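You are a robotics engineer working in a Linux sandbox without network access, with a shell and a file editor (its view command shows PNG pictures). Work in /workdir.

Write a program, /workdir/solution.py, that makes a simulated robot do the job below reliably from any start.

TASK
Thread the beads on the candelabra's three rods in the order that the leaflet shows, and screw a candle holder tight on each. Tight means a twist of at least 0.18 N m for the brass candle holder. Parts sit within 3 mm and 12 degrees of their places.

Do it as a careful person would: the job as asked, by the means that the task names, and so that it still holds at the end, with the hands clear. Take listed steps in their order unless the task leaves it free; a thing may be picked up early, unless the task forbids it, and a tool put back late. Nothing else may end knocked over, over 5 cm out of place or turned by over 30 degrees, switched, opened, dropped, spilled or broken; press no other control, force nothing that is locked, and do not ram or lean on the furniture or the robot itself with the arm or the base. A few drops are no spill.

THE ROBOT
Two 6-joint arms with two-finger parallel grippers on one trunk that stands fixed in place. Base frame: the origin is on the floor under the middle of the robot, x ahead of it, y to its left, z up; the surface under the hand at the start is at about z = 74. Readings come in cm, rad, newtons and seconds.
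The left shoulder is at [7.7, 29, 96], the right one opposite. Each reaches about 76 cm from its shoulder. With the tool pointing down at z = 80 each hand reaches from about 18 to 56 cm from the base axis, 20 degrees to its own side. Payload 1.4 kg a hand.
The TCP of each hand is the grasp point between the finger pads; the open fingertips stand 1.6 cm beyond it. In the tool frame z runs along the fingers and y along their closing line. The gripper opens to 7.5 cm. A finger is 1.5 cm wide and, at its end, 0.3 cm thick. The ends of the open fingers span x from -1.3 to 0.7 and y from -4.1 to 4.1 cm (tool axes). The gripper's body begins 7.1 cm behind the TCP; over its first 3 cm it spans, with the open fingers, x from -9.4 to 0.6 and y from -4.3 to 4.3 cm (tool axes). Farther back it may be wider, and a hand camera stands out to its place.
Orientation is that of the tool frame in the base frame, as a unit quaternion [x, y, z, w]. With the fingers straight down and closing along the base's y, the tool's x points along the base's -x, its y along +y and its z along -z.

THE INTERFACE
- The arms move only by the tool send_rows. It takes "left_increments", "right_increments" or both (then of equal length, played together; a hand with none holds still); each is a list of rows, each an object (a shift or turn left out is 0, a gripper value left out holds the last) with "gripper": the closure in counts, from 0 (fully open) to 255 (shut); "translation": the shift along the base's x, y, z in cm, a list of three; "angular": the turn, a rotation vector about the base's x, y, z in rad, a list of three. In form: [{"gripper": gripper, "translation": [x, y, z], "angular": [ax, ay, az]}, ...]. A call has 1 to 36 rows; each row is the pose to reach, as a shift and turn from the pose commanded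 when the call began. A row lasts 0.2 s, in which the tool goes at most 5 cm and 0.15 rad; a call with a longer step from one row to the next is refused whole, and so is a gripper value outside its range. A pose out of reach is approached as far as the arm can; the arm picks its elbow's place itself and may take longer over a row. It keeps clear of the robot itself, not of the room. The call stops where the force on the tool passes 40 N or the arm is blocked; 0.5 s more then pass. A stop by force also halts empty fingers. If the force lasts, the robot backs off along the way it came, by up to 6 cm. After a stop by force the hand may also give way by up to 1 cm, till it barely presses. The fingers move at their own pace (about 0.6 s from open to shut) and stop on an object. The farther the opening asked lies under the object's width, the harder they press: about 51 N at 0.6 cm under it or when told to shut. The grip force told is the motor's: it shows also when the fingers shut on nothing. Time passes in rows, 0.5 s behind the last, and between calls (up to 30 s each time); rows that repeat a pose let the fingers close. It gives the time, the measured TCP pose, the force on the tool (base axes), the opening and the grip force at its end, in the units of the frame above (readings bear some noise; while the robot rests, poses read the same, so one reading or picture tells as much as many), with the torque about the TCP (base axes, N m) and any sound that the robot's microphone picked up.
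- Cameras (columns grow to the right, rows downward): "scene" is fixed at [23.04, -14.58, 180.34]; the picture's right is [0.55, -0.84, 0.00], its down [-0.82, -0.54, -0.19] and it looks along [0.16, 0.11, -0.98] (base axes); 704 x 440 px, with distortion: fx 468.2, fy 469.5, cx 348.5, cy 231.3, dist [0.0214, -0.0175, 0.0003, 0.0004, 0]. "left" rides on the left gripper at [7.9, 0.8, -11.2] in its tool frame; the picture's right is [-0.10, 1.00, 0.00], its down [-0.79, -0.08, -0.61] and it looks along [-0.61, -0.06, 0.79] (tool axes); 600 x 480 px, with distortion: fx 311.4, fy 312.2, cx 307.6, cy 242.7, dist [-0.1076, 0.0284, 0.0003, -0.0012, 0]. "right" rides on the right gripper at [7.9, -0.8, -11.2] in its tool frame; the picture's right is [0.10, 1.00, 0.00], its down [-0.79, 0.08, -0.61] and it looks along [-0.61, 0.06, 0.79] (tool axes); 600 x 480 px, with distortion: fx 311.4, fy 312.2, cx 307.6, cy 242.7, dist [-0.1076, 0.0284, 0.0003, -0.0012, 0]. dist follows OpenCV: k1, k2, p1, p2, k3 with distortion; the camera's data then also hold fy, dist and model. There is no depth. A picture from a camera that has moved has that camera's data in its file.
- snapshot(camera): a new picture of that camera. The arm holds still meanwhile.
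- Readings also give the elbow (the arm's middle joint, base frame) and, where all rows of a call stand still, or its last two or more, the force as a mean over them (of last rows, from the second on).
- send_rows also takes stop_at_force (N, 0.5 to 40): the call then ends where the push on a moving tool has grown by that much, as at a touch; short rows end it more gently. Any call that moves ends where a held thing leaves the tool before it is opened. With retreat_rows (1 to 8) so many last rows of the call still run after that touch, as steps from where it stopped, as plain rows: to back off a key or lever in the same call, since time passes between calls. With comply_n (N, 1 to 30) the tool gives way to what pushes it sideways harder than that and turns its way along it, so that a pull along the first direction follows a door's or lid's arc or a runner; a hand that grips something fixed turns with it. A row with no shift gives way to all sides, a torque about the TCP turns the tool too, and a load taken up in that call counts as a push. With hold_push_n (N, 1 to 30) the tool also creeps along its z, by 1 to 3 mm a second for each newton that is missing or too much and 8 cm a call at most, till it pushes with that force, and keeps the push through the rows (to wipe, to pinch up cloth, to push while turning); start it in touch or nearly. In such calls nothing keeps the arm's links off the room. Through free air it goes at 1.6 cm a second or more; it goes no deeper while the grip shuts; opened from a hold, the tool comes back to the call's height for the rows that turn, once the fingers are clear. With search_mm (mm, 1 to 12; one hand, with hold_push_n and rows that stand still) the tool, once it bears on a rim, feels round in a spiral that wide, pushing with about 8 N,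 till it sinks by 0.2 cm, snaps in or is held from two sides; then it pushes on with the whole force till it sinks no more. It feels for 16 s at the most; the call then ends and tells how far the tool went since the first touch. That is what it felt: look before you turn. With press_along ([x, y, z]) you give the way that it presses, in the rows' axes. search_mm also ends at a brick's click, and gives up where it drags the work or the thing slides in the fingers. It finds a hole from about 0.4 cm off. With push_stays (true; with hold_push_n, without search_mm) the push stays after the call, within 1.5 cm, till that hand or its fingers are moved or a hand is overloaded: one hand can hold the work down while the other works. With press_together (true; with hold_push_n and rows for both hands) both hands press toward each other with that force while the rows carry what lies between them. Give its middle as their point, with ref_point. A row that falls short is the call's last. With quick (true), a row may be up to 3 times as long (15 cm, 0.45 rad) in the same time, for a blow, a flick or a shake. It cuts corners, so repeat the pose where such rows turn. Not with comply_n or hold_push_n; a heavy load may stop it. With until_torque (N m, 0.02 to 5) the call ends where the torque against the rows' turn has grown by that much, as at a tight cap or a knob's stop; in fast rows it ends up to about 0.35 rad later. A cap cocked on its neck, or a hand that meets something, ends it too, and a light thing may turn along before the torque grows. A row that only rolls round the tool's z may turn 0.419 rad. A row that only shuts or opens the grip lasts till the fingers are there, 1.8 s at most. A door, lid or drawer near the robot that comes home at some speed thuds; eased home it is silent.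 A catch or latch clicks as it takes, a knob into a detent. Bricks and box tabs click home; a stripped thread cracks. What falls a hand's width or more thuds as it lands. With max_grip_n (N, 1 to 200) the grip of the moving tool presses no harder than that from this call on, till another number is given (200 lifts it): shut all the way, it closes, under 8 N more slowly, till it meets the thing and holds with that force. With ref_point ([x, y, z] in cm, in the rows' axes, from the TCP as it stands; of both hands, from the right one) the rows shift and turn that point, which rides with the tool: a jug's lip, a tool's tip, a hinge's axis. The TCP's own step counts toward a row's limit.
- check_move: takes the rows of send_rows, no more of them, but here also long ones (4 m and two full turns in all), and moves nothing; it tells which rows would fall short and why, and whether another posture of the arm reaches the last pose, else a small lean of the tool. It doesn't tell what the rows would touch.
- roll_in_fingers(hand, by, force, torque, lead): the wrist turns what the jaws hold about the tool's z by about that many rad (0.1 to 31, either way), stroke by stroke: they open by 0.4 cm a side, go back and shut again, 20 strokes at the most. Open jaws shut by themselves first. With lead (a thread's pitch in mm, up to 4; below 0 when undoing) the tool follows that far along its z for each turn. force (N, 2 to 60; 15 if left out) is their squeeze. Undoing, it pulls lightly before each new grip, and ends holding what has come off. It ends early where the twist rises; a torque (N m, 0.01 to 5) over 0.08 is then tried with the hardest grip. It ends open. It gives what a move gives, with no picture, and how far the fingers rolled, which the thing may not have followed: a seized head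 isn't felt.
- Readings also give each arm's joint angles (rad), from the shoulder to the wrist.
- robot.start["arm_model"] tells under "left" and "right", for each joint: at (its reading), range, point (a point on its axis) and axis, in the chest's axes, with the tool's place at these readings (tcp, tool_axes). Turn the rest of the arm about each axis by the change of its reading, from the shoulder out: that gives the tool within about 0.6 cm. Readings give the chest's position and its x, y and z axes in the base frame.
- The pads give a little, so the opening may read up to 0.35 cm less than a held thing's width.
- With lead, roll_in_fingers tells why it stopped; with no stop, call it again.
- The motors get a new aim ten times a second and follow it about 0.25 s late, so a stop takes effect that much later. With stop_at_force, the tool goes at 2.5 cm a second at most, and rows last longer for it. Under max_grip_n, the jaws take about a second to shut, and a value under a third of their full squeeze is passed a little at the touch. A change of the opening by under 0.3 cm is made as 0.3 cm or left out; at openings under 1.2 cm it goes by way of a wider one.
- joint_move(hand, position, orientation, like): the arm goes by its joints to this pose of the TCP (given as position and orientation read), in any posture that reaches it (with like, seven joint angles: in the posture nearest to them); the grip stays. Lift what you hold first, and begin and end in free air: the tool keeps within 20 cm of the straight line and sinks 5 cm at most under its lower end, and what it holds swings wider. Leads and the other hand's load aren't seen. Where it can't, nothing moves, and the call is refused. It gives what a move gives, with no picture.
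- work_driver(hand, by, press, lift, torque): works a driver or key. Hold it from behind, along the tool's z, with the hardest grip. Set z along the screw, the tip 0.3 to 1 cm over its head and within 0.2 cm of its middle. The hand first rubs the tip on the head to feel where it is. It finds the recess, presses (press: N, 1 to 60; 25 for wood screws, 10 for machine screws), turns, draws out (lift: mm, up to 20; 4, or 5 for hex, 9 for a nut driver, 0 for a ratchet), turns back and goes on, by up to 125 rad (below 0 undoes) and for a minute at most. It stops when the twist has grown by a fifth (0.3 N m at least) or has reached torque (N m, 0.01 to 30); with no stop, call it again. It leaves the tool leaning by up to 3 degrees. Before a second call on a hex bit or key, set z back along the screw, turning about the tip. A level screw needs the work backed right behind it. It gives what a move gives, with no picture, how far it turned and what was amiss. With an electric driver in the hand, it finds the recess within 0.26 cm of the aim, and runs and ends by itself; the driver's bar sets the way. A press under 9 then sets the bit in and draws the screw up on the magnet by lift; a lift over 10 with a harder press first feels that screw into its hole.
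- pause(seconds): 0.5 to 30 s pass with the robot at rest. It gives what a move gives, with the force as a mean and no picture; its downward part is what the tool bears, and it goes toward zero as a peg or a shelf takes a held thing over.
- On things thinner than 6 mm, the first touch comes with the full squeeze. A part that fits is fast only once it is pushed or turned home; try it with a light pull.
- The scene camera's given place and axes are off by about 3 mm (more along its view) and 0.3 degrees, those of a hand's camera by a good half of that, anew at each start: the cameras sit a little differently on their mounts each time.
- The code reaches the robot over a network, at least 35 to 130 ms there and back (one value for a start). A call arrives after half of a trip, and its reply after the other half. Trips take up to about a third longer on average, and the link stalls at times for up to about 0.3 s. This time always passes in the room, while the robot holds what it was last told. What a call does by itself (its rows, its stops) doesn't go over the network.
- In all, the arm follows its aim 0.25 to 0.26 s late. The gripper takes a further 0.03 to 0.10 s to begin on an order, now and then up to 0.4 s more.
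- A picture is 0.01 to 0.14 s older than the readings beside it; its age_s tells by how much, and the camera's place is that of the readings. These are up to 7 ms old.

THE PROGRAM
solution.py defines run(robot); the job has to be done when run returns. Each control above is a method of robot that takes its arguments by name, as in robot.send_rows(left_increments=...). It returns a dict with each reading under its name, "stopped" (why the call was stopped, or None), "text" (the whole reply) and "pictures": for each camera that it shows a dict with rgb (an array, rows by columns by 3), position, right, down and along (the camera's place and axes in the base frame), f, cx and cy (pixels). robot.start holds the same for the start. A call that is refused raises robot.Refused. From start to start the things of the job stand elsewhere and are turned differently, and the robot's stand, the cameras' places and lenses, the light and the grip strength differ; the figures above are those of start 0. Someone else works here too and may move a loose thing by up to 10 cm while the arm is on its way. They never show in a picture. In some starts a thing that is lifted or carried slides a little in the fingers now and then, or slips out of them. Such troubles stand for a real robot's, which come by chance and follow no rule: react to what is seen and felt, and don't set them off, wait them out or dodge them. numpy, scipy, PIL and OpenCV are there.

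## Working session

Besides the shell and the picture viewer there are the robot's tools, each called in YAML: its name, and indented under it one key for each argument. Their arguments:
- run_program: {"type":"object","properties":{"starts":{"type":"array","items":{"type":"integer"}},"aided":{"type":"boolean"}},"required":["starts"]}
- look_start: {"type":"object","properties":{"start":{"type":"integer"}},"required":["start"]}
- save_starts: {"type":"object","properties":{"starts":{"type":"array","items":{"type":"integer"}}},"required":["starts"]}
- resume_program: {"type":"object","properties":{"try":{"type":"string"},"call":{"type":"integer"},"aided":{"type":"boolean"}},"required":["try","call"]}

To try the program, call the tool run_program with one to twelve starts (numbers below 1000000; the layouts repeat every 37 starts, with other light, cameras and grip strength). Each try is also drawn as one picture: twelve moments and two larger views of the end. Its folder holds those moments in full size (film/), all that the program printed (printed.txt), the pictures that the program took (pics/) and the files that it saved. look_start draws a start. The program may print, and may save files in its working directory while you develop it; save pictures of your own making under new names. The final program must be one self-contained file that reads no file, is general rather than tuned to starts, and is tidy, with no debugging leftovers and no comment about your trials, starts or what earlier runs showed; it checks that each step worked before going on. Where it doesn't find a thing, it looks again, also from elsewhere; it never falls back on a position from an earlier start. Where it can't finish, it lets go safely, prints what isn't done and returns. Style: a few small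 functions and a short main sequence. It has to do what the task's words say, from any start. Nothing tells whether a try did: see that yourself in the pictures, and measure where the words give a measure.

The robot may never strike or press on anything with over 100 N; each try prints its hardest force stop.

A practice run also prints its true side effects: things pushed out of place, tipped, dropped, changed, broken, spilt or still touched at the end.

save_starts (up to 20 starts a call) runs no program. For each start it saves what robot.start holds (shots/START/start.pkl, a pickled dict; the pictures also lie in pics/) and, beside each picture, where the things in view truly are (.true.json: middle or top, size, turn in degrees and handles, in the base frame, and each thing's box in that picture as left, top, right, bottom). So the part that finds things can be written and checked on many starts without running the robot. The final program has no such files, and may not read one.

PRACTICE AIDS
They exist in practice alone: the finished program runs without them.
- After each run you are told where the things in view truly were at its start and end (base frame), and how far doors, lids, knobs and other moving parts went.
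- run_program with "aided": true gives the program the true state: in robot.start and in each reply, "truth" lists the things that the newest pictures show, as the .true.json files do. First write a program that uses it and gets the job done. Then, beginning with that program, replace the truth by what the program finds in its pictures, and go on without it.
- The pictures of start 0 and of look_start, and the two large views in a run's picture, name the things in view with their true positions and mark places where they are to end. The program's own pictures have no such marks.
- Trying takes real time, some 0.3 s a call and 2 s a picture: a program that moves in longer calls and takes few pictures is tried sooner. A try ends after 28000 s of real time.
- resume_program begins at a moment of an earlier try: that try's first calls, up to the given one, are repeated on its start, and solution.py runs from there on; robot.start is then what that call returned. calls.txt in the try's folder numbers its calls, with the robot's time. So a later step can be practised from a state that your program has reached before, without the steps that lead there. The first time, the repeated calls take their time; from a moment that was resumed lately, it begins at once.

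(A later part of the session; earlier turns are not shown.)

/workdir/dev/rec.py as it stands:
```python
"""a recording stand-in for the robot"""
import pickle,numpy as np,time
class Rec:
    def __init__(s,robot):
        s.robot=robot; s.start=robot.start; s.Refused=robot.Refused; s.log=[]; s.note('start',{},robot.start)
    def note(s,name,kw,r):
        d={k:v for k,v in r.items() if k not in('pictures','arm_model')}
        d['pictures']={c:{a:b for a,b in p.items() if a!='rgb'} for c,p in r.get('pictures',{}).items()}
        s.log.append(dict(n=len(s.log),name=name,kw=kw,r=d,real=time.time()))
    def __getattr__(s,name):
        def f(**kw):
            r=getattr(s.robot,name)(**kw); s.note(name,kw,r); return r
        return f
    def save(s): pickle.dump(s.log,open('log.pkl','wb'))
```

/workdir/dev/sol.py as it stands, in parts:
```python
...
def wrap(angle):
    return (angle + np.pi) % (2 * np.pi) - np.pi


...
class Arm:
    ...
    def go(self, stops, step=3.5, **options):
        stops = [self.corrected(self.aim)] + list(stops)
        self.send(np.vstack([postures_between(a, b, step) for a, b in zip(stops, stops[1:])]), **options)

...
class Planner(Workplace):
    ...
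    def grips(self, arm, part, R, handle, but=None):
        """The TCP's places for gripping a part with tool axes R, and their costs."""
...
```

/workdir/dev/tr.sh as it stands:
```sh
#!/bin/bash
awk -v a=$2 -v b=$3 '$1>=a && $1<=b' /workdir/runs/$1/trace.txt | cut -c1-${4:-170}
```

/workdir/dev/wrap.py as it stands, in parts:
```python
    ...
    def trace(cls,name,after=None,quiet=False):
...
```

```bash
cd /workdir/dev; ./tr.sh 023_start27 0 400 120 | grep -v "fit\|grip"
```

```text
   1   advance cand 0
   1    pick l cand@[31.29  3.12 77.1 ]/0 h-45/l22 1.00
  11    start_holder l 0 h14/l23 1.57
  22     feel_down 0.50 of 0.48, off [0.02 0.03] F [-1.5, -0.1, 2.5]
  34     feel_down 0.50 of 0.48, off [-0.1  -0.01] F [2.7, -2.3, 2.3]
  41    is_on True
  41   done t=888 real=122 stand [42.92  3.68 77.16] 9.2
  41   tighten 0
  53    swing 0.12 False  turned -1.58 real 164 [0.24, -0.14, 0.1] [2.9, -2.6, -0.1]
  57    swing 0.12 False  turned -1.58 real 209 [0.02, -0.24, 0.05] [1.5, -1.6, 1.3]
  62    swing 0.12 False  turned -1.57 real 247 [-0.01, -0.12, 0.1] [-4.4, -0.7, -1.5]
  67    swing 0.12 False  turned -1.58 real 295 [-0.09, -0.31, 0.05] [-3.2, 0.0, -2.1]
  72    swing 0.12 False  turned -1.58 real 336 [-0.06, -0.46, 0.08] [-9.6, 1.8, -2.6]
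  77    swing 0.12 False  turned -1.57 real 383 [-0.12, -0.4, 0.11] [-9.2, 2.1, -2.1]
  81    swing 0.12 False  turned -1.58 real 430 [-0.04, -0.42, 0.11] [-8.6, 0.8, -2.4]
  85    swing 0.12 False  turned -1.57 real 477 [-0.01, -0.11, 0.09] [-3.8, 0.5, 0.5]
  89    swing 0.12 False  turned -1.57 real 518 [0.03, 0.18, 0.06] [-0.8, -0.2, -0.3]
  94    swing 0.12 False  turned -1.58 real 560 [0.13, -0.1, 0.03] [-4.1, -0.6, -1.6]
  98    swing 0.12 False  turned -1.58 real 595 [-0.01, -0.31, 0.1] [-7.0, 1.2, -2.8]
 102    swing 0.12 False  turned -1.58 real 636 [-0.03, 0.04, 0.02] [-3.8, -1.3, -2.4]
 106    swing 0.12 False  turned -1.58 real 690 [0.18, -0.36, 0.12] [-9.7, 0.8, -3.0]
 110    swing 0.12 False  turned -1.58 real 747 [0.15, -0.17, 0.05] [-2.9, -0.5, -1.1]
 115    swing 0.12 False  turned -1.56 real 814 [0.05, -0.06, 0.22] [2.5, -1.5, 1.4]
 119    swing 0.12 True stopped in row 3 ( turned -0.04 real 834 [0.2, 0.18, -0.04] [-2.1, 0.8, -0.2]
 124    swing 0.25 True stopped in row 7 ( turned -0.14 real 875 [0.02, -0.09, -0.03] [-0.6, -0.2, 0.6]
 130    swing 0.25 True stopped in row 3 ( turned -0.02 real 899 [0.18, -0.07, 0.0] [-0.5, 0.3, 0.1]
 132  done t=1072 real=903 stand [42.92  3.68 77.16] 9.2
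 132   advance cand 2
 132    pick r cand@[29.27  9.69 77.1 ]/0 h59/l32 1.00
 145    start_holder r 2 h82/l34 1.57
 163     feel_down 0.48 of 0.48, off [-0.01  0.07] F [0.5, 0.1, 6.2]
 170    is_on True
 170   done t=1110 real=1029 stand [43.05  3.74 76.99] 9.8
 170   tighten 2
 178    swing 0.12 False  turned -1.55 real 1077 [0.0, -0.25, 0.06] [-3.3, -2.4, -0.7]
 184    swing 0.12 False  turned -1.56 real 1121 [0.09, 0.02, 0.06] [-3.5, -3.6, -0.3]
 189    swing 0.12 False  turned -1.56 real 1173 [-0.16, -0.01, 0.07] [-3.5, -2.8, -0.5]
 195    swing 0.12 False  turned -1.56 real 1222 [-0.02, -0.23, 0.1] [-7.5, -6.3, -0.1]
 200    swing 0.12 False  turned -1.56 real 1269 [-0.16, -0.08, 0.09] [-6.6, -5.0, -0.1]
 205    swing 0.12 False  turned -1.56 real 1315 [0.01, -0.22, 0.03] [-4.0, -3.4, 0.0]
 211    swing 0.12 False  turned -1.55 real 1365 [0.22, -0.3, 0.14] [-8.6, -7.3, 0.0]
 217    swing 0.12 False  turned -1.56 real 1417 [0.17, -0.24, 0.09] [-6.1, -5.9, -0.8]
 222    swing 0.12 False  turned -1.56 real 1464 [-0.12, -0.08, 0.06] [-3.5, -3.2, 0.3]
 228    swing 0.12 False  turned -1.56 real 1504 [0.22, -0.27, 0.15] [-8.2, -6.8, -0.5]
 234    swing 0.12 False  turned -1.56 real 1553 [-0.01, -0.05, 0.08] [-7.0, -5.9, 0.8]
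 240    swing 0.12 False  turned -1.56 real 1599 [0.15, -0.23, 0.12] [-8.8, -6.9, 0.4]
 245    swing 0.12 False  turned -1.55 real 1667 [-0.15, 0.02, 0.07] [-2.6, -3.4, 0.4]
 251    swing 0.12 False  turned -1.55 real 1777 [-0.08, 0.0, 0.04] [-1.6, -2.0, -0.3]
 257    swing 0.12 False  turned -1.55 real 1864 [0.13, 0.24, 0.13] [4.5, 2.1, 0.6]
 263    swing 0.12 True stopped in row 6 ( turned -0.38 real 1909 [0.1, 0.13, -0.01] [-0.9, -0.7, 0.1]
 268    swing 0.25 True stopped in row 8 ( turned -0.17 real 1968 [0.13, 0.2, -0.05] [-4.4, -2.1, 0.2]
 273    swing 0.25 True stopped in row 3 ( turned 0.00 real 1997 [0.02, 0.2, -0.01] [-1.1, -0.4, -0.4]
 275  done t=1311 real=2001 stand [43.05  3.74 76.99] 9.8
```

```bash
cd /workdir/dev; cp sol.py sol_024.py; cat > /workdir/solution.py <<'E'
import sys; sys.path.insert(0,'/workdir/dev')
import wrap
def run(robot): wrap.go(robot)
E
```

```text
(no output)
```

run_program:
  starts: [4,6,9,10,13,16,17,20,21,24,26,28]
  aided: true

```text
start 4: the program ran to its end; ended at 1376 s after 1119 calls; force stops 0; side effects: none; picture: runs/024_start4/film.png
truly, at the start (base frame, cm): candelabra base middle [46.5, 12.2, 83.5], turned -80.0 degrees; gold spacer bead middle [54.4, 16.8, 75.6], turned 61.0 degrees; large teal bead middle [61.0, -14.2, 76.6], turned 83.0 degrees; pink faceted bead middle [46.0, -11.8, 76.0], turned -110.0 degrees; large cream pearl middle [29.2, 35.3, 76.1], turned 29.0 degrees; purple barrel bead middle [33.6, -16.0, 76.4], turned -167.0 degrees; gold spacer bead middle [28.7, 10.9, 75.6], turned -109.0 degrees; purple barrel bead middle [58.3, -5.9, 76.4], turned 1.0 degrees; large cream pearl middle [36.0, 49.3, 75.1], turned 175.0 degrees; large teal bead middle [43.7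, -18.8, 76.6], turned -80.0 degrees; large cream pearl middle [47.4, 36.2, 76.1], turned -80.0 degrees; pink faceted bead middle [54.3, -17.4, 76.0], turned 115.0 degrees; gold spacer bead middle [47.7, -18.5, 75.6], turned 20.0 degrees; gold spacer bead middle [39.3, -14.1, 75.6], turned 73.0 degrees; large teal bead middle [42.1, 28.7, 76.6], turned -80.0 degrees; pink faceted bead middle [44.7, 44.7, 76.0], turned 57.0 degrees
truly, at the end (base frame, cm): candelabra base middle [46.4, 12.5, 83.5], turned -81.0 degrees; gold spacer bead middle [45.1, 20.2, 77.8], turned 53.0 degrees; large teal bead middle [46.4, 12.5, 84.6], turned 111.0 degrees; pink faceted bead middle [46.4, 12.4, 89.1], turned -89.0 degrees; large cream pearl middle [46.4, 12.5, 87.1], turned 50.0 degrees; purple barrel bead middle [46.4, 12.4, 79.7], turned -143.0 degrees; gold spacer bead middle [46.4, 12.5, 90.5], turned -99.0 degrees; purple barrel bead middle [47.6, 4.7, 86.6], turned 27.0 degrees; large cream pearl middle [46.4, 12.4, 82.0], turned 94.0 degrees; large teal bead middle [47.7, 4.8, 79.9], turned -59.0 degrees; large cream pearl middle [45.1, 20.1, 84.2], turned -97.0 degrees; pink faceted bead middle [47.7, 4.8, 82.3], turned 128.0 degrees; gold spacer bead middle [47.6, 4.7, 77.8], turned 48.0 degrees; gold spacer bead middle [46.4, 12.5, 77.8], turned 102.0 degrees; large teal bead middle [45.1, 20.1, 79.9], turned -94.0 degrees; pink faceted bead middle [45.1, 20.1, 82.3], turned 26.0 degrees
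985 a candle holder is not where it was seen
stacks [6, 8, 6] real 4886 cpu 69

start 6: the program ran to its end; ended at 1674 s after 1269 calls; force stops 0; side effects: none; picture: runs/024_start6/film.png
truly, at the start (base frame, cm): candelabra base middle [52.0, -4.7, 83.5], turned -99.0 degrees; gold spacer bead middle [62.0, 1.5, 75.6], turned 126.0 degrees; large teal bead middle [48.4, -25.4, 76.6], turned -113.0 degrees; pink faceted bead middle [36.5, -25.3, 76.0], turned -78.0 degrees; large cream pearl middle [49.7, 33.5, 75.2], turned -173.0 degrees; purple barrel bead middle [54.7, -37.6, 76.4], turned 149.0 degrees; gold spacer bead middle [34.7, 13.7, 75.0], turned 129.0 degrees; purple barrel bead middle [31.4, -33.8, 76.4], turned -59.0 degrees; large cream pearl middle [64.3, 22.2, 76.1], turned 52.0 degrees; large teal bead middle [54.9, -24.1, 76.6], turned -127.0 degrees; large cream pearl middle [55.5, 17.8, 76.2], turned 62.0 degrees; pink faceted bead middle [31.9, -21.1, 76.0], turned -43.0 degrees; gold spacer bead middle [49.1, -32.4, 75.6], turned -113.0 degrees; gold spacer bead middle [30.0, -29.3, 75.6], turned 108.0 degrees; large teal bead middle [53.1, 12.3, 76.6], turned -99.0 degrees; pink faceted bead middle [44.7, 30.5, 76.0], turned -170.0 degrees
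truly, at the end (base frame, cm): candelabra base middle [51.7, -4.7, 83.5], turned -99.0 degrees; gold spacer bead middle [50.4, -12.4, 77.8], turned 147.0 degrees; large teal bead middle [51.7, -4.8, 84.6], turned -92.0 degrees; pink faceted bead middle [50.4, -12.4, 82.3], turned -70.0 degrees; large cream pearl middle [51.7, -4.8, 87.1], turned -48.0 degrees; purple barrel bead middle [51.7, -4.8, 79.7], turned -175.0 degrees; gold spacer bead middle [51.7, -4.7, 90.5], turned -162.0 degrees; purple barrel bead middle [50.4, -12.5, 86.6], turned 43.0 degrees; large cream pearl middle [50.4, -12.4, 84.2], turned 22.0 degrees; large teal bead middle [50.5, -12.5, 79.9], turned -121.0 degrees; large cream pearl middle [53.0, 3.0, 84.2], turned 54.0 degrees; pink faceted bead middle [51.7, -4.8, 89.1], turned 6.0 degrees; gold spacer bead middle [53.0, 3.0, 77.8], turned -99.0 degrees; gold spacer bead middle [51.7, -4.7, 77.8], turned -148.0 degrees; large teal bead middle [53.0, 3.0, 79.9], turned -108.0 degrees; pink faceted bead middle [53.0, 3.0, 82.3], turned 158.0 degrees
stacks [6, 8, 6] real 5280 cpu 99

start 9: the program ran to its end; ended at 1492 s after 1181 calls; force stops 0; side effects: none; picture: runs/024_start9/film.png
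truly, at the start (base frame, cm): candelabra base middle [52.8, -16.8, 83.5], turned -98.0 degrees; gold spacer bead middle [60.2, 1.4, 75.6], turned 44.0 degrees; large teal bead middle [48.9, -33.4, 76.6], turned -98.0 degrees; pink faceted bead middle [35.6, -40.6, 76.0], turned 99.0 degrees; large cream pearl middle [53.6, 20.6, 75.1], turned -57.0 degrees; purple barrel bead middle [43.2, -40.6, 76.4], turned -67.0 degrees; gold spacer bead middle [56.8, 6.0, 75.6], turned 156.0 degrees; purple barrel bead middle [37.8, -32.8, 76.4], turned -68.0 degrees; large cream pearl middle [37.9, 12.0, 76.1], turned -81.0 degrees; large teal bead middle [30.5, -40.7, 76.6], turned -172.0 degrees; large cream pearl middle [61.1, 5.8, 76.1], turned -98.0 degrees; pink faceted bead middle [57.3, -46.7, 76.0], turned -176.0 degrees; gold spacer bead middle [43.8, -47.6, 75.6], turned -48.0 degrees; gold spacer bead middle [32.6, -45.6, 75.6], turned 178.0 degrees; large teal bead middle [53.8, 0.3, 76.6], turned -98.0 degrees; pink faceted bead middle [56.9, 11.5, 76.0], turned -34.0 degrees
truly, at the end (base frame, cm): candelabra base middle [52.6, -16.6, 83.5], turned -98.0 degrees; gold spacer bead middle [52.6, -16.6, 90.5], turned 18.0 degrees; large teal bead middle [53.7, -8.9, 79.9], turned -85.0 degrees; pink faceted bead middle [51.5, -24.4, 82.3], turned 132.0 degrees; large cream pearl middle [52.6, -16.6, 87.1], turned -51.0 degrees; purple barrel bead middle [52.6, -16.7, 79.7], turned -34.0 degrees; gold spacer bead middle [51.5, -24.4, 77.8], turned 127.0 degrees; purple barrel bead middle [51.5, -24.4, 86.6], turned -65.0 degrees; large cream pearl middle [52.6, -16.6, 82.0], turned -122.0 degrees; large teal bead middle [52.6, -16.6, 84.6], turned -68.0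 degrees; large cream pearl middle [51.5, -24.4, 84.2], turned -132.0 degrees; pink faceted bead middle [53.7, -8.9, 82.3], turned -152.0 degrees; gold spacer bead middle [53.6, -9.0, 77.8], turned -10.0 degrees; gold spacer bead middle [52.6, -16.6, 77.8], turned -130.0 degrees; large teal bead middle [51.5, -24.4, 79.9], turned -125.0 degrees; pink faceted bead middle [52.6, -16.6, 89.1], turned -71.0 degrees
608 a pink bead is not where it was seen
831 the right arm stopped: stopped in row 1 (right hand): the held thing left the tool; the commanded po
stacks [6, 8, 6] real 5390 cpu 71

start 10: the program ran to its end; ended at 1352 s after 1051 calls; force stops 0; side effects: none; picture: runs/024_start10/film.png
truly, at the start (base frame, cm): candelabra base middle [44.1, 7.6, 83.5], turned -88.0 degrees; gold spacer bead middle [51.7, 13.5, 75.6], turned 26.0 degrees; large teal bead middle [28.6, -19.5, 76.6], turned 91.0 degrees; pink faceted bead middle [27.9, -10.7, 76.0], turned 176.0 degrees; large cream pearl middle [29.5, 43.5, 75.1], turned -105.0 degrees; purple barrel bead middle [28.3, -24.5, 76.4], turned 60.0 degrees; gold spacer bead middle [25.1, 21.2, 75.6], turned 176.0 degrees; purple barrel bead middle [48.1, -12.2, 76.4], turned 91.0 degrees; large cream pearl middle [38.3, 37.1, 76.2], turned -98.0 degrees; large teal bead middle [53.1, -23.4, 76.6], turned -27.0 degrees; large cream pearl middle [54.5, 38.0, 75.1], turned -78.0 degrees; pink faceted bead middle [33.2, -18.4, 76.0], turned 11.0 degrees; gold spacer bead middle [47.8, -19.8, 75.6], turned -172.0 degrees; gold spacer bead middle [53.8, -16.4, 75.6], turned 83.0 degrees; large teal bead middle [30.1, 29.6, 76.6], turned 16.0 degrees; pink faceted bead middle [33.4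, 37.0, 76.0], turned -71.0 degrees
truly, at the end (base frame, cm): candelabra base middle [44.0, 7.9, 83.5], turned -89.0 degrees; gold spacer bead middle [43.7, 15.7, 77.8], turned 2.0 degrees; large teal bead middle [43.9, 7.9, 84.6], turned 132.0 degrees; pink faceted bead middle [43.7, 15.6, 82.3], turned -133.0 degrees; large cream pearl middle [43.9, 7.9, 87.1], turned 139.0 degrees; purple barrel bead middle [44.1, 0.1, 86.6], turned 156.0 degrees; gold spacer bead middle [43.9, 7.9, 90.5], turned -110.0 degrees; purple barrel bead middle [43.7, 15.7, 86.6], turned 117.0 degrees; large cream pearl middle [43.7, 15.6, 84.2], turned -110.0 degrees; large teal bead middle [44.1, 0.0, 79.9], turned 1.0 degrees; large cream pearl middle [44.1, 0.0, 84.2], turned -119.0 degrees; pink faceted bead middle [44.1, 0.1, 82.3], turned 19.0 degrees; gold spacer bead middle [44.2, 0.1, 77.8], turned -157.0 degrees; gold spacer bead middle [43.9, 7.9, 77.8], turned 113.0 degrees; large teal bead middle [43.7, 15.7, 79.9], turned 31.0 degrees; pink faceted bead middle [43.9, 7.9, 89.1], turned -112.0 degrees
256 a purple bead is not where it was seen
stacks [6, 8, 6] real 4992 cpu 69

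start 13: the program ran to its end; ended at 1415 s after 1098 calls; force stops 0; side effects: none; picture: runs/024_start13/film.png
truly, at the start (base frame, cm): candelabra base middle [43.8, -6.5, 83.5], turned -97.0 degrees; gold spacer bead middle [49.8, 8.2, 75.6], turned 158.0 degrees; large teal bead middle [34.3, -24.3, 76.6], turned -148.0 degrees; pink faceted bead middle [22.7, -27.8, 76.0], turned 0.0 degrees; large cream pearl middle [34.5, 31.3, 75.2], turned -135.0 degrees; purple barrel bead middle [27.5, -33.0, 76.4], turned 107.0 degrees; gold spacer bead middle [28.6, -1.6, 75.6], turned -12.0 degrees; purple barrel bead middle [22.7, -21.5, 76.4], turned 3.0 degrees; large cream pearl middle [43.4, 21.7, 76.2], turned -94.0 degrees; large teal bead middle [46.4, -38.3, 76.6], turned -153.0 degrees; large cream pearl middle [51.7, 16.2, 76.1], turned -97.0 degrees; pink faceted bead middle [28.0, -21.5, 76.0], turned 126.0 degrees; gold spacer bead middle [32.0, -36.1, 75.6], turned 63.0 degrees; gold spacer bead middle [50.7, -29.3, 75.6], turned 97.0 degrees; large teal bead middle [32.7, 11.2, 76.6], turned 131.0 degrees; pink faceted bead middle [55.0, 25.2, 76.0], turned 103.0 degrees
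truly, at the end (base frame, cm): candelabra base middle [43.4, -6.3, 83.5], turned -98.0 degrees; gold spacer bead middle [44.6, 1.4, 77.8], turned 156.0 degrees; large teal bead middle [43.5, -6.3, 84.6], turned -106.0 degrees; pink faceted bead middle [43.5, -6.2, 89.1], turned 122.0 degrees; large cream pearl middle [43.5, -6.2, 87.1], turned 73.0 degrees; purple barrel bead middle [42.3, -14.0, 86.6], turned 179.0 degrees; gold spacer bead middle [42.3, -14.0, 77.8], turned -50.0 degrees; purple barrel bead middle [44.6, 1.4, 86.6], turned 57.0 degrees; large cream pearl middle [42.3, -14.0, 84.2], turned -96.0 degrees; large teal bead middle [44.6, 1.5, 79.9], turned -80.0 degrees; large cream pearl middle [44.6, 1.4, 84.2], turned -131.0 degrees; pink faceted bead middle [42.4, -14.0, 82.3], turned 94.0 degrees; gold spacer bead middle [43.5, -6.2, 90.5], turned 110.0 degrees; gold spacer bead middle [43.5, -6.3, 77.8], turned 127.0 degrees; large teal bead middle [42.4, -14.0, 79.9], turned 83.0 degrees; pink faceted bead middle [44.6, 1.5, 82.3], turned 85.0 degrees
133 thud
stacks [6, 8, 6] real 5082 cpu 78

start 16: the program ran to its end; ended at 1445 s after 1165 calls; force stops 0; side effects: none; picture: runs/024_start16/film.png
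truly, at the start (base frame, cm): candelabra base middle [45.7, -5.3, 83.5], turned -91.0 degrees; gold spacer bead middle [53.0, 4.6, 75.6], turned -145.0 degrees; large teal bead middle [38.4, -33.1, 76.6], turned 114.0 degrees; pink faceted bead middle [25.3, -26.0, 75.3], turned 18.0 degrees; large cream pearl middle [35.0, 24.8, 76.2], turned 80.0 degrees; purple barrel bead middle [57.4, -31.3, 75.3], turned 22.0 degrees; gold spacer bead middle [57.7, 23.9, 74.5], turned 31.0 degrees; purple barrel bead middle [54.6, -22.7, 76.4], turned -154.0 degrees; large cream pearl middle [49.3, 34.5, 75.1], turned -173.0 degrees; large teal bead middle [31.9, -31.1, 76.6], turned -96.0 degrees; large cream pearl middle [40.1, 17.7, 76.2], turned -61.0 degrees; pink faceted bead middle [50.7, -27.6, 76.0], turned -111.0 degrees; gold spacer bead middle [54.0, -37.7, 75.6], turned -71.0 degrees; gold spacer bead middle [27.3, -33.5, 75.6], turned 88.0 degrees; large teal bead middle [33.4, 6.1, 76.6], turned -93.0 degrees; pink faceted bead middle [52.8, 28.5, 76.0], turned 146.0 degrees
truly, at the end (base frame, cm): candelabra base middle [45.6, -5.3, 83.5], turned -91.0 degrees; gold spacer bead middle [45.8, 2.5, 77.8], turned -139.0 degrees; large teal bead middle [45.4, -13.1, 79.9], turned 136.0 degrees; pink faceted bead middle [45.6, -5.3, 89.1], turned -53.0 degrees; large cream pearl middle [45.6, -5.3, 87.1], turned -14.0 degrees; purple barrel bead middle [45.4, -13.1, 86.6], turned 41.0 degrees; gold spacer bead middle [45.6, -5.3, 90.5], turned -20.0 degrees; purple barrel bead middle [45.5, -5.2, 79.7], turned -131.0 degrees; large cream pearl middle [45.8, 2.5, 84.2], turned 141.0 degrees; large teal bead middle [45.6, -5.3, 84.6], turned -8.0 degrees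; large cream pearl middle [45.4, -13.0, 84.2], turned -91.0 degrees; pink faceted bead middle [45.4, -13.1, 82.3], turned -107.0 degrees; gold spacer bead middle [45.6, -5.3, 77.8], turned -33.0 degrees; gold spacer bead middle [45.4, -13.0, 77.8], turned 50.0 degrees; large teal bead middle [45.8, 2.6, 79.9], turned -82.0 degrees; pink faceted bead middle [45.8, 2.6, 82.3], turned 107.0 degrees
70 a gold spacer is not where it was seen
stacks [6, 8, 6] real 4900 cpu 79

start 17: the program ran to its end; ended at 1507 s after 1250 calls; force stops 0; side effects: none; picture: runs/024_start17/film.png
truly, at the start (base frame, cm): candelabra base middle [39.6, -4.5, 83.5], turned -88.0 degrees; gold spacer bead middle [48.8, -3.5, 75.6], turned -98.0 degrees; large teal bead middle [47.9, -23.6, 76.6], turned -89.0 degrees; pink faceted bead middle [34.0, -33.8, 76.0], turned 174.0 degrees; large cream pearl middle [26.6, 26.6, 76.1], turned -53.0 degrees; purple barrel bead middle [43.6, -34.5, 76.4], turned -76.0 degrees; gold spacer bead middle [22.7, 4.1, 75.6], turned 141.0 degrees; purple barrel bead middle [24.0, -27.1, 76.4], turned 96.0 degrees; large cream pearl middle [22.0, 19.6, 76.1], turned -16.0 degrees; large teal bead middle [23.6, -34.5, 76.6], turned -163.0 degrees; large cream pearl middle [39.5, 13.4, 76.1], turned 150.0 degrees; pink faceted bead middle [48.0, -36.4, 76.0], turned 109.0 degrees; gold spacer bead middle [37.9, -33.3, 75.6], turned 77.0 degrees; gold spacer bead middle [52.1, -34.6, 74.5], turned 158.0 degrees; large teal bead middle [29.1, 5.7, 76.6], turned 109.0 degrees; pink faceted bead middle [47.6, 32.7, 74.9], turned 96.0 degrees
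truly, at the end (base frame, cm): candelabra base middle [38.0, -3.3, 83.5], turned -90.0 degrees; gold spacer bead middle [38.0, -11.1, 77.8], turned -137.0 degrees; large teal bead middle [38.0, -11.1, 79.9], turned -87.0 degrees; pink faceted bead middle [38.0, -11.1, 82.3], turned -167.0 degrees; large cream pearl middle [38.0, -3.3, 87.1], turned 175.0 degrees; purple barrel bead middle [38.0, -3.4, 79.7], turned -33.0 degrees; gold spacer bead middle [38.0, -3.3, 77.8], turned 86.0 degrees; purple barrel bead middle [38.0, -11.1, 86.6], turned 30.0 degrees; large cream pearl middle [38.0, -11.1, 84.2], turned -77.0 degrees; large teal bead middle [38.0, -3.3, 84.6], turned 153.0 degrees; large cream pearl middle [37.9, 4.5, 84.2], turned 168.0 degrees; pink faceted bead middle [38.0, 4.5, 82.3], turned 157.0 degrees; gold spacer bead middle [38.0, 4.5, 77.8], turned 127.0 degrees; gold spacer bead middle [38.0, -3.3, 90.5], turned 176.0 degrees; large teal bead middle [38.0, 4.5, 79.9], turned 127.0 degrees; pink faceted bead middle [38.0, -3.3, 89.1], turned 115.0 degrees
636 a candle holder is not where it was seen
995 a candle holder would not go on its rod
stacks [6, 8, 6] real 5872 cpu 84

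start 20: the program ran to its end; ended at 1389 s after 1084 calls; force stops 0; side effects: none; picture: runs/024_start20/film.png
truly, at the start (base frame, cm): candelabra base middle [41.7, -11.4, 83.5], turned -91.0 degrees; gold spacer bead middle [51.0, 0.3, 75.6], turned 152.0 degrees; large teal bead middle [33.8, -35.3, 76.6], turned 8.0 degrees; pink faceted bead middle [41.7, -31.7, 76.0], turned -61.0 degrees; large cream pearl middle [38.3, 26.5, 75.1], turned 159.0 degrees; purple barrel bead middle [53.1, -41.2, 75.0], turned -97.0 degrees; gold spacer bead middle [26.6, 10.4, 75.6], turned 29.0 degrees; purple barrel bead middle [23.4, -36.8, 76.4], turned -59.0 degrees; large cream pearl middle [41.5, 13.1, 76.2], turned 145.0 degrees; large teal bead middle [25.9, -43.1, 76.6], turned 57.0 degrees; large cream pearl middle [55.9, 15.2, 75.2], turned -84.0 degrees; pink faceted bead middle [36.1, -41.3, 76.0], turned 94.0 degrees; gold spacer bead middle [50.4, -36.1, 75.6], turned 160.0 degrees; gold spacer bead middle [24.4, -32.2, 75.6], turned 58.0 degrees; large teal bead middle [36.0, 5.9, 76.6], turned 54.0 degrees; pink faceted bead middle [48.4, 25.7, 74.9], turned 174.0 degrees
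truly, at the end (base frame, cm): candelabra base middle [41.4, -11.5, 83.5], turned -91.0 degrees; gold spacer bead middle [41.2, -19.3, 77.8], turned 160.0 degrees; large teal bead middle [41.2, -19.3, 79.9], turned 26.0 degrees; pink faceted bead middle [41.5, -3.6, 82.3], turned -23.0 degrees; large cream pearl middle [41.2, -19.3, 84.2], turned 72.0 degrees; purple barrel bead middle [41.2, -19.3, 86.6], turned 142.0 degrees; gold spacer bead middle [41.5, -3.6, 77.8], turned -9.0 degrees; purple barrel bead middle [41.6, -3.7, 86.6], turned -98.0 degrees; large cream pearl middle [41.4, -11.4, 82.0], turned 120.0 degrees; large teal bead middle [41.4, -11.5, 84.6], turned 175.0 degrees; large cream pearl middle [41.3, -11.5, 87.1], turned -129.0 degrees; pink faceted bead middle [41.2, -19.3, 82.3], turned 124.0 degrees; gold spacer bead middle [41.4, -11.5, 77.8], turned -112.0 degrees; gold spacer bead middle [41.3, -11.4, 90.5], turned 1.0 degrees; large teal bead middle [41.5, -3.7, 79.9], turned 69.0 degrees; pink faceted bead middle [41.3, -11.5, 89.1], turned -178.0 degrees
427 a pearl is not where it was seen
stacks [6, 8, 6] real 4911 cpu 89

start 21: the program ran to its end; ended at 1620 s after 1318 calls; force stops 0; side effects: none; picture: runs/024_start21/film.png
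truly, at the start (base frame, cm): candelabra base middle [46.1, 3.2, 83.5], turned -96.0 degrees; gold spacer bead middle [54.5, 11.8, 75.6], turned -74.0 degrees; large teal bead middle [40.6, -15.9, 76.6], turned -156.0 degrees; pink faceted bead middle [28.9, -15.2, 76.0], turned -149.0 degrees; large cream pearl middle [37.2, 41.2, 75.2], turned 179.0 degrees; purple barrel bead middle [45.5, -23.7, 76.4], turned -14.0 degrees; gold spacer bead middle [49.0, 25.7, 75.6], turned -3.0 degrees; purple barrel bead middle [34.6, -14.6, 76.4], turned -179.0 degrees; large cream pearl middle [53.4, 40.6, 75.2], turned 52.0 degrees; large teal bead middle [27.2, -25.4, 76.6], turned -174.0 degrees; large cream pearl middle [60.6, 38.3, 75.1], turned 49.0 degrees; pink faceted bead middle [40.2, -24.0, 76.0], turned -144.0 degrees; gold spacer bead middle [55.6, -26.3, 74.5], turned 29.0 degrees; gold spacer bead middle [28.3, -20.4, 75.6], turned -157.0 degrees; large teal bead middle [43.1, 22.3, 76.6], turned 86.0 degrees; pink faceted bead middle [43.1, 27.5, 76.0], turned 166.0 degrees
truly, at the end (base frame, cm): candelabra base middle [46.0, 3.2, 83.5], turned -95.0 degrees; gold spacer bead middle [46.7, 11.0, 77.8], turned -81.0 degrees; large teal bead middle [45.3, -4.6, 79.9], turned -159.0 degrees; pink faceted bead middle [46.0, 3.2, 89.1], turned -114.0 degrees; large cream pearl middle [46.0, 3.2, 87.1], turned 20.0 degrees; purple barrel bead middle [45.3, -4.5, 86.6], turned 8.0 degrees; gold spacer bead middle [45.9, 3.3, 77.8], turned -33.0 degrees; purple barrel bead middle [45.9, 3.2, 79.7], turned -141.0 degrees; large cream pearl middle [45.3, -4.5, 84.2], turned 97.0 degrees; large teal bead middle [46.0, 3.2, 84.6], turned 132.0 degrees; large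 cream pearl middle [46.7, 10.9, 84.2], turned -2.0 degrees; pink faceted bead middle [45.3, -4.5, 82.3], turned -129.0 degrees; gold spacer bead middle [45.3, -4.5, 77.8], turned 66.0 degrees; gold spacer bead middle [46.0, 3.2, 90.5], turned -111.0 degrees; large teal bead middle [46.6, 11.0, 79.9], turned 105.0 degrees; pink faceted bead middle [46.7, 11.0, 82.3], turned 165.0 degrees
878 the right arm stopped: stopped in row 4 (right hand): the held thing left the tool; the commanded po
1207 a move of the left arm was refused: row 1 steps farther than a row can; nothing moved
1289 a move of the right arm was refused: row 1 steps farther than a row can; nothing moved
stacks [6, 8, 6] real 5502 cpu 99

start 24: the program ran to its end; ended at 1490 s after 1094 calls; force stops 0; side effects: none; picture: runs/024_start24/film.png
truly, at the start (base frame, cm): candelabra base middle [40.0, 12.6, 83.5], turned -81.0 degrees; gold spacer bead middle [38.5, 31.3, 75.6], turned 143.0 degrees; large teal bead middle [49.6, -11.2, 76.6], turned 109.0 degrees; pink faceted bead middle [37.8, -14.9, 76.0], turned 171.0 degrees; large cream pearl middle [40.5, 40.8, 76.1], turned 105.0 degrees; purple barrel bead middle [55.0, -9.5, 75.3], turned 70.0 degrees; gold spacer bead middle [21.4, 33.0, 75.6], turned 169.0 degrees; purple barrel bead middle [46.7, -17.7, 76.4], turned 15.0 degrees; large cream pearl middle [30.4, 41.1, 76.2], turned -64.0 degrees; large teal bead middle [29.1, -20.0, 76.6], turned 30.0 degrees; large cream pearl middle [47.6, 37.8, 75.1], turned -109.0 degrees; pink faceted bead middle [31.7, -8.6, 76.0], turned -118.0 degrees; gold spacer bead middle [54.5, -5.5, 74.9], turned -161.0 degrees; gold spacer bead middle [32.7, -14.1, 75.6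], turned 120.0 degrees; large teal bead middle [28.9, 32.8, 76.6], turned 10.0 degrees; pink faceted bead middle [23.1, 40.7, 76.0], turned 91.0 degrees
truly, at the end (base frame, cm): candelabra base middle [40.0, 13.0, 83.5], turned -82.0 degrees; gold spacer bead middle [38.8, 20.7, 77.8], turned 135.0 degrees; large teal bead middle [41.2, 5.3, 79.9], turned 123.0 degrees; pink faceted bead middle [41.2, 5.3, 82.3], turned -167.0 degrees; large cream pearl middle [38.9, 20.8, 84.2], turned 75.0 degrees; purple barrel bead middle [41.1, 5.3, 86.6], turned 98.0 degrees; gold spacer bead middle [41.1, 5.3, 77.8], turned -13.0 degrees; purple barrel bead middle [40.1, 13.0, 79.7], turned 52.0 degrees; large cream pearl middle [41.1, 5.3, 84.2], turned -176.0 degrees; large teal bead middle [40.0, 13.0, 84.6], turned 84.0 degrees; large cream pearl middle [40.0, 13.0, 87.1], turned -142.0 degrees; pink faceted bead middle [38.9, 20.8, 82.3], turned -59.0 degrees; gold spacer bead middle [40.0, 13.0, 90.5], turned -130.0 degrees; gold spacer bead middle [40.0, 13.0, 77.8], turned 150.0 degrees; large teal bead middle [38.9, 20.8, 79.9], turned -36.0 degrees; pink faceted bead middle [39.9, 13.0, 89.1], turned -17.0 degrees
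stacks [6, 8, 6] real 5161 cpu 81

start 26: the program ran to its end; ended at 1398 s after 1106 calls; force stops 0; side effects: none; picture: runs/024_start26/film.png
truly, at the start (base frame, cm): candelabra base middle [52.6, -2.8, 83.5], turned -87.0 degrees; gold spacer bead middle [60.8, 18.2, 75.6], turned 138.0 degrees; large teal bead middle [44.5, -22.2, 76.6], turned 6.0 degrees; pink faceted bead middle [39.8, -24.6, 76.0], turned -66.0 degrees; large cream pearl middle [45.1, 23.1, 76.2], turned -118.0 degrees; purple barrel bead middle [33.3, -25.0, 75.3], turned 163.0 degrees; gold spacer bead middle [30.1, 10.3, 74.5], turned 147.0 degrees; purple barrel bead middle [50.1, -20.6, 76.4], turned -175.0 degrees; large cream pearl middle [60.5, 34.1, 75.1], turned 24.0 degrees; large teal bead middle [58.1, -26.3, 76.6], turned 85.0 degrees; large cream pearl middle [34.9, 18.4, 76.2], turned -84.0 degrees; pink faceted bead middle [39.8, -30.9, 76.0], turned 131.0 degrees; gold spacer bead middle [63.0, -30.9, 75.6], turned -61.0 degrees; gold spacer bead middle [52.2, -30.7, 75.6], turned -143.0 degrees; large teal bead middle [50.3, 14.1, 76.6], turned -87.0 degrees; pink faceted bead middle [38.2, 25.5, 76.0], turned 125.0 degrees
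truly, at the end (base frame, cm): candelabra base middle [52.4, -2.8, 83.5], turned -87.0 degrees; gold spacer bead middle [52.1, 5.0, 77.8], turned 122.0 degrees; large teal bead middle [52.3, -2.8, 84.6], turned 18.0 degrees; pink faceted bead middle [52.7, -10.6, 82.3], turned -54.0 degrees; large cream pearl middle [52.1, 4.9, 84.2], turned -135.0 degrees; purple barrel bead middle [52.8, -10.6, 86.6], turned 167.0 degrees; gold spacer bead middle [52.8, -10.7, 77.8], turned 117.0 degrees; purple barrel bead middle [52.0, 5.0, 86.6], turned -164.0 degrees; large cream pearl middle [52.3, -2.8, 87.1], turned -82.0 degrees; large teal bead middle [52.7, -10.7, 79.9], turned 100.0 degrees; large cream pearl middle [52.3, -2.8, 82.0], turned -110.0 degrees; pink faceted bead middle [52.3, -2.8, 89.1], turned -166.0 degrees; gold spacer bead middle [52.3, -2.8, 90.5], turned -34.0 degrees; gold spacer bead middle [52.4, -2.8, 77.8], turned -121.0 degrees; large teal bead middle [52.1, 4.9, 79.9], turned -95.0 degrees; pink faceted bead middle [52.1, 4.9, 82.3], turned 133.0 degrees
stacks [6, 8, 6] real 5588 cpu 66

start 28: the program ran to its end; ended at 1860 s after 1568 calls; force stops 0; side effects: none; picture: runs/024_start28/film.png
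truly, at the start (base frame, cm): candelabra base middle [53.8, 4.5, 83.5], turned -92.0 degrees; gold spacer bead middle [59.5, 19.2, 75.6], turned 110.0 degrees; large teal bead middle [65.8, -24.7, 75.5], turned 72.0 degrees; pink faceted bead middle [52.3, -10.1, 76.0], turned -31.0 degrees; large cream pearl middle [43.0, 44.7, 75.1], turned -4.0 degrees; purple barrel bead middle [63.6, -19.5, 76.4], turned 51.0 degrees; gold spacer bead middle [34.5, -4.8, 75.0], turned 48.0 degrees; purple barrel bead middle [52.0, -24.1, 76.4], turned 104.0 degrees; large cream pearl middle [63.0, 46.2, 75.1], turned 153.0 degrees; large teal bead middle [46.1, -22.3, 76.6], turned -91.0 degrees; large cream pearl middle [36.1, 28.3, 76.2], turned -116.0 degrees; pink faceted bead middle [37.9, -19.2, 76.0], turned -71.0 degrees; gold spacer bead middle [51.2, -16.3, 75.6], turned -109.0 degrees; gold spacer bead middle [38.1, -9.8, 75.6], turned -51.0 degrees; large teal bead middle [41.9, 28.2, 76.6], turned 157.0 degrees; pink faceted bead middle [52.2, 45.4, 74.9], turned -40.0 degrees
truly, at the end (base frame, cm): candelabra base middle [52.7, 4.7, 83.5], turned -90.0 degrees; gold spacer bead middle [52.7, 12.6, 77.8], turned 119.0 degrees; large teal bead middle [52.6, 4.7, 84.6], turned 94.0 degrees; pink faceted bead middle [52.7, 12.5, 82.3], turned -69.0 degrees; large cream pearl middle [52.6, 4.7, 87.1], turned -121.0 degrees; purple barrel bead middle [52.6, -3.1, 86.6], turned 77.0 degrees; gold spacer bead middle [52.6, 4.7, 90.5], turned 162.0 degrees; purple barrel bead middle [52.7, 12.5, 86.6], turned 107.0 degrees; large cream pearl middle [52.6, 4.7, 82.0], turned 146.0 degrees; large teal bead middle [52.6, -3.0, 79.9], turned -71.0 degrees; large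 cream pearl middle [52.6, -3.0, 84.2], turned 163.0 degrees; pink faceted bead middle [52.6, -3.0, 82.3], turned -94.0 degrees; gold spacer bead middle [52.6, -3.1, 77.8], turned -93.0 degrees; gold spacer bead middle [52.7, 4.7, 77.8], turned -27.0 degrees; large teal bead middle [52.7, 12.5, 79.9], turned 143.0 degrees; pink faceted bead middle [52.6, 4.7, 89.1], turned -34.0 degrees
1202 a candle holder would not go on its rod
1221 the candelabra is not where it was seen
1430 a move of the left arm was refused: row 1 steps farther than a row can; nothing moved
1522 a move of the right arm was refused: row 1 steps farther than a row can; nothing moved
1539 a move of the left arm was refused: row 1 steps farther than a row can; nothing moved
stacks [6, 8, 6] real 6708 cpu 100
```

```bash
cd /workdir/dev; cat > t18.py <<'E'
"""the twists of each tighten"""
import sys,glob,os
for d in sorted(glob.glob('/workdir/runs/%s_*'%sys.argv[1])):
    out=None
    for line in open(d+'/trace.txt'):
        w=line.split()
        if w[1]=='tighten': out=[]; tot=0; rod=w[2]; n0=w[0]; grips=[]
        if out is not None and w[1]=='grip': grips.append(float(w[2]))
        if w[1]=='swing' and out is not None:
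            t=-float(w[w.index('turned')+1]); tot+=t
            if w[3]=='True' or w[2]!='0.12': out.append('%s%s%.2f'%('s' if w[2]=='0.12' else 'T','' if w[3]=='True' else '!',t))
            elif out: out.append('.')
        if w[1] in('done','!!') and out is not None: print(os.path.basename(d)[9:],n0,'rod',rod,'n',len(grips),'tot %.1f'%tot,' '.join(out),w[1] if w[1]=='!!' else ''); out=None
E
python3 t18.py 024
```

```text
10 700 rod 0 n 18 tot 23.9 s0.06 T0.22 T0.02 
10 827 rod 2 n 18 tot 24.8 s1.10 T0.23 T0.01 
10 952 rod 1 n 19 tot 25.7 s0.43 T0.25 T0.02 
13 707 rod 0 n 17 tot 23.7 s1.41 T0.21 T0.03 
13 822 rod 2 n 17 tot 23.8 s1.40 T0.33 T0.02 
13 997 rod 1 n 18 tot 24.6 s0.81 T0.28 T0.04 
16 793 rod 0 n 18 tot 23.8 s0.07 T0.21 T0.03 
16 929 rod 2 n 17 tot 23.8 s0.15 T0.03 
16 1069 rod 1 n 18 tot 24.1 s0.20 T0.29 T0.03 
17 675 rod 0 n 17 tot 23.8 s1.49 T0.23 T0.05 
17 797 rod 2 n 17 tot 23.8 s1.47 T0.18 T0.03 
17 1151 rod 1 n 18 tot 24.4 s0.76 T0.25 T0.02 
20 752 rod 0 n 17 tot 23.7 s1.56 T0.18 T0.05 
20 880 rod 2 n 17 tot 23.9 s1.56 T0.24 T0.03 
20 993 rod 1 n 18 tot 24.2 s0.35 T0.32 T0.08 
21 779 rod 0 n 17 tot 23.7 s0.15 T0.09 
21 998 rod 2 n 18 tot 24.5 s0.60 T0.27 T0.03 
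21 1148 rod 1 n 9 tot 14.0  !!
21 1209 rod 1 n 3 tot 3.9  !!
21 1234 rod 1 n 1 tot 1.0  !!
21 1245 rod 1 n 7 tot 5.3 s0.88 T0.29 !!
21 1293 rod 1 n 2 tot 0.1 s0.02 T0.12 
24 743 rod 0 n 17 tot 23.8 s1.53 T0.19 T0.03 
24 867 rod 2 n 18 tot 23.9 s0.18 T0.24 T0.02 
24 997 rod 1 n 17 tot 23.8 s1.56 T0.25 T0.11 
26 733 rod 0 n 18 tot 24.4 s0.57 T0.21 T0.03 
26 858 rod 2 n 18 tot 24.6 s0.79 T0.28 T0.08 
26 1001 rod 1 n 18 tot 24.9 s0.82 T0.41 T0.11 
28 765 rod 0 n 18 tot 23.9 s0.14 T0.21 T0.02 
28 933 rod 2 n 18 tot 24.0 s0.04 T0.20 T0.01 
28 1295 rod 1 n 22 tot 16.9  !!
28 1432 rod 1 n 17 tot 11.9 s0.20 !!
28 1526 rod 1 n 2 tot 0.0 s0.04 !!
28 1542 rod 1 n 2 tot 0.1 s0.05 T0.05 
4 786 rod 0 n 17 tot 23.8 s1.42 T0.22 T0.03 
4 893 rod 2 n 17 tot 24.0 s1.57 T0.37 T0.07 
4 1024 rod 1 n 18 tot 24.1 s0.30 T0.21 T0.13 
6 839 rod 0 n 18 tot 23.8 s0.05 T0.17 T0.03 
6 975 rod 2 n 17 tot 23.9 s1.57 T0.20 T0.01 
6 1173 rod 1 n 18 tot 24.6 s0.92 T0.21 T0.01 
9 725 rod 0 n 17 tot 23.9 s1.48 T0.31 T0.01 
9 931 rod 2 n 21 tot 24.1 s0.32 T0.22 T0.05 
9 1077 rod 1 n 19 tot 24.8 s0.61 T0.27 T0.29 T0.01 
```

```bash
cd /workdir/dev; python3 replay.py 024_start21 1198 1207 l; python3 replay.py 024_start21 1280 1290 r;  ./tr.sh 024_start21 1125 1320 130 | grep -v "fit\|grip"
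```

```text
1198 1 [-0.15 -0.16  0.21]  p [45.74  2.85 94.5 ] F [8.6, -6.5, 2.5] [0.06, 0.05, 0.07] w 3.8 0.1 
1199 2 [-0.  0. -0.] 255 p [45.71  2.9  94.44] F [0.0, 1.0, -0.3] [0.04, 0.08, -0.01] w 2.5 56.0 
1200 12 [ 0.66 -0.12  0.72]  p [46.29  3.57 94.39] F [5.9, -3.9, 0.4] [0.26, 0.11, 0.08] w 2.5 56.1 
1201 1 [ 0. -0. -0.] 126 p [46.41  3.58 94.41] F [-2.2, 0.0, -1.0] [0.03, -0.02, 0.01] w 3.8 0.1 
1202 12 [-0.24  0.19 -0.64]  p [46.02  2.86 94.84] F [-8.1, 8.1, -3.8] [-0.01, 0.07, -0.08] w 3.8 0.0 
1203 1 [-0.24  0.12 -0.29]  p [45.88  2.9  94.32] F [7.8, -6.4, 2.0] [0.07, 0.06, 0.02] w 3.8 0.1 
1204 1 [-0.09  0.08  0.22]  p [45.7   3.01 94.59] F [2.6, -2.2, 1.4] [0.03, 0.04, 0.01] w 3.8 0.1 
1205 2 [-0.  0. -0.] 255 p [45.72  2.98 94.6 ] F [-0.2, 1.8, -0.3] [-0.01, 0.05, -0.01] w 2.5 55.7 
1206 12 [ 0.57 -0.39  0.68]  p [46.27  3.6  94.51] F [-10.2, 3.4, -1.1] [0.09, 0.08, 0.05] w 2.5 55.7 
1207 1 [ 0. -0. -0.] 126 p [46.46  3.53 94.53] F [1.0, -0.9, 0.1] [0.04, -0.01, 0.07] w 3.8 0.1 
1280 1 [-0. -0. -0.] 126 p [45.71  2.93 94.52] F [-0.5, 1.4, 0.0] [0.03, 0.02, -0.04] w 3.8 0.0 
1281 7 [ 0.22 -0.31  0.03]  p [45.88  2.8  94.7 ] F [4.6, 1.6, -0.2] [-0.06, 0.06, -0.06] w 3.8 0.0 
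1282 1 [ 0.16 -0.12 -0.14]  p [46.13  2.67 94.64] F [4.2, 1.6, 0.9] [-0.03, 0.06, -0.07] w 3.8 0.1 
1283 2 [-0. -0. -0.] 255 p [46.17  2.71 94.62] F [1.6, 0.8, 1.9] [-0.14, -0.1, -0.07] w 2.48 55.9 
1284 2 [-1.53 -1.49 -3.81]  p [46.05  2.76 94.41] F [2.3, 1.3, 6.9] [-0.1, 0.2, 0.05] w 2.48 55.8 
1285 17 [-1.34 -0.26 -0.86]  p [45.92  2.86 94.59] F [-1.3, -0.6, -0.1] [0.17, 0.01, 0.0] w 2.48 56.2 stopped in row 12 (right hand): the torque grew by the amount asked; t
1286 1 [-0. -0. -0.] 126 p [45.86  2.82 94.56] F [-2.0, -0.7, 0.0] [0.01, 0.0, -0.03] w 3.77 0.0 
1287 3 [ 0.07 -0.21 -0.04]  p [45.9   2.71 94.42] F [-5.0, -0.8, -1.6] [0.0, -0.06, -0.04] w 3.77 0.1 
1288 1 [ 0.14 -0.03  0.13]  p [46.    2.65 94.5 ] F [-9.7, -2.1, -1.5] [-0.04, -0.03, -0.12] w 3.77 0.0 
1289 2 [-0. -0. -0.] 255 p [46.11  2.69 94.63] F [-0.9, 0.2, 0.4] [0.0, 0.28, 0.07] w 2.5 55.8 
1290 1 [-0. -0. -0.] 126 p [46.03  2.77 94.64] F [7.2, 2.9, 1.9] [0.0, 0.11, 0.04] w 3.8 0.0 
1141     feel_down 0.33 of 0.48, off [-0.03  0.07] F [-3.2, 3.1, 3.8]
1148    is_on True
1148   done t=1369 real=4422 stand [46.34  3.19 76.87] -5.2
1148   tighten 1
1158    swing 0.12 False  turned -1.55 real 4486 [-0.08, -0.02, 0.06] [-2.4, 0.6, -3.7]
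1164    swing 0.12 False  turned -1.55 real 4554 [-0.03, -0.07, 0.03] [-6.6, 2.3, -4.7]
1170    swing 0.12 False  turned -1.55 real 4614 [0.02, -0.08, 0.01] [-9.9, 3.3, -2.5]
1176    swing 0.12 False  turned -1.55 real 4679 [0.23, 0.07, 0.07] [7.3, -3.3, 2.5]
1182    swing 0.12 False  turned -1.56 real 4730 [-0.14, -0.06, 0.09] [8.0, -2.0, 1.0]
1188    swing 0.12 False  turned -1.55 real 4769 [0.06, 0.0, 0.06] [-7.9, 1.4, -2.3]
1194    swing 0.12 False  turned -1.55 real 4807 [0.33, 0.11, 0.11] [5.9, -3.4, 0.8]
1200    swing 0.12 False  turned -1.55 real 4848 [0.26, 0.11, 0.08] [5.9, -3.9, 0.4]
1206    swing 0.12 False  turned -1.55 real 4894 [0.09, 0.08, 0.05] [-10.2, 3.4, -1.1]
1207     !! TROUBLE a move of the left arm was refused: row 1 steps farther than a row can; nothing moved
1207   recover cand 1
1209    is_on True
1209   tighten 1
1219    swing 0.12 False  turned -1.29 real 4945 [-0.11, -0.15, 0.11] [-9.8, 3.0, -4.9]
1225    swing 0.12 False  turned -1.29 real 4987 [-0.11, 0.05, 0.12] [8.8, -2.8, 2.0]
1231    swing 0.12 False  turned -1.28 real 5032 [-0.08, 0.15, 0.11] [-6.6, 1.6, -4.1]
1232     !! TROUBLE a move of the left arm was refused: row 1 steps farther than a row can; nothing moved
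1232   recover cand 1
1234    is_on True
1234   tighten 1
1242    swing 0.12 False  turned -1.01 real 5074 [0.11, 0.21, 0.09] [-0.6, 0.0, -0.6]
1243     !! TROUBLE a move of the left arm was refused: row 1 steps farther than a row can; nothing moved
1243   recover cand 1
1245    is_on True
1245   tighten 1
1259    swing 0.12 False  turned -1.05 real 5137 [0.15, -0.15, 0.14] [-5.1, -6.2, -0.5]
1264    swing 0.12 False  turned -1.04 real 5172 [0.12, -0.2, 0.12] [-4.4, -6.1, 0.3]
1269    swing 0.12 False  turned -1.04 real 5209 [-0.11, 0.02, 0.14] [2.2, 0.7, 0.0]
1274    swing 0.12 False  turned -1.04 real 5247 [0.15, -0.23, 0.12] [-4.4, -5.8, -0.5]
1279    swing 0.12 True stopped in row 8 ( turned -0.88 real 5306 [0.02, 0.1, -0.03] [0.0, 1.0, 0.4]
1285    swing 0.25 True stopped in row 12  turned -0.29 real 5370 [0.17, 0.01, 0.0] [-1.3, -0.6, -0.1]
1289     !! TROUBLE a move of the right arm was refused: row 1 steps farther than a row can; nothing moved
1289   recover cand 1
1293    is_on True
1293   tighten 1
1305    swing 0.12 True stopped in row 2 ( turned -0.02 real 5431 [0.18, 0.0, -0.1] [-4.1, -3.2, 1.2]
1311    swing 0.25 True stopped in row 7 ( turned -0.12 real 5483 [-0.06, 0.28, -0.1] [-7.0, -4.2, -1.1]
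1313  done t=1616 real=5499 stand [46.27  2.94 76.62] -5.9
```

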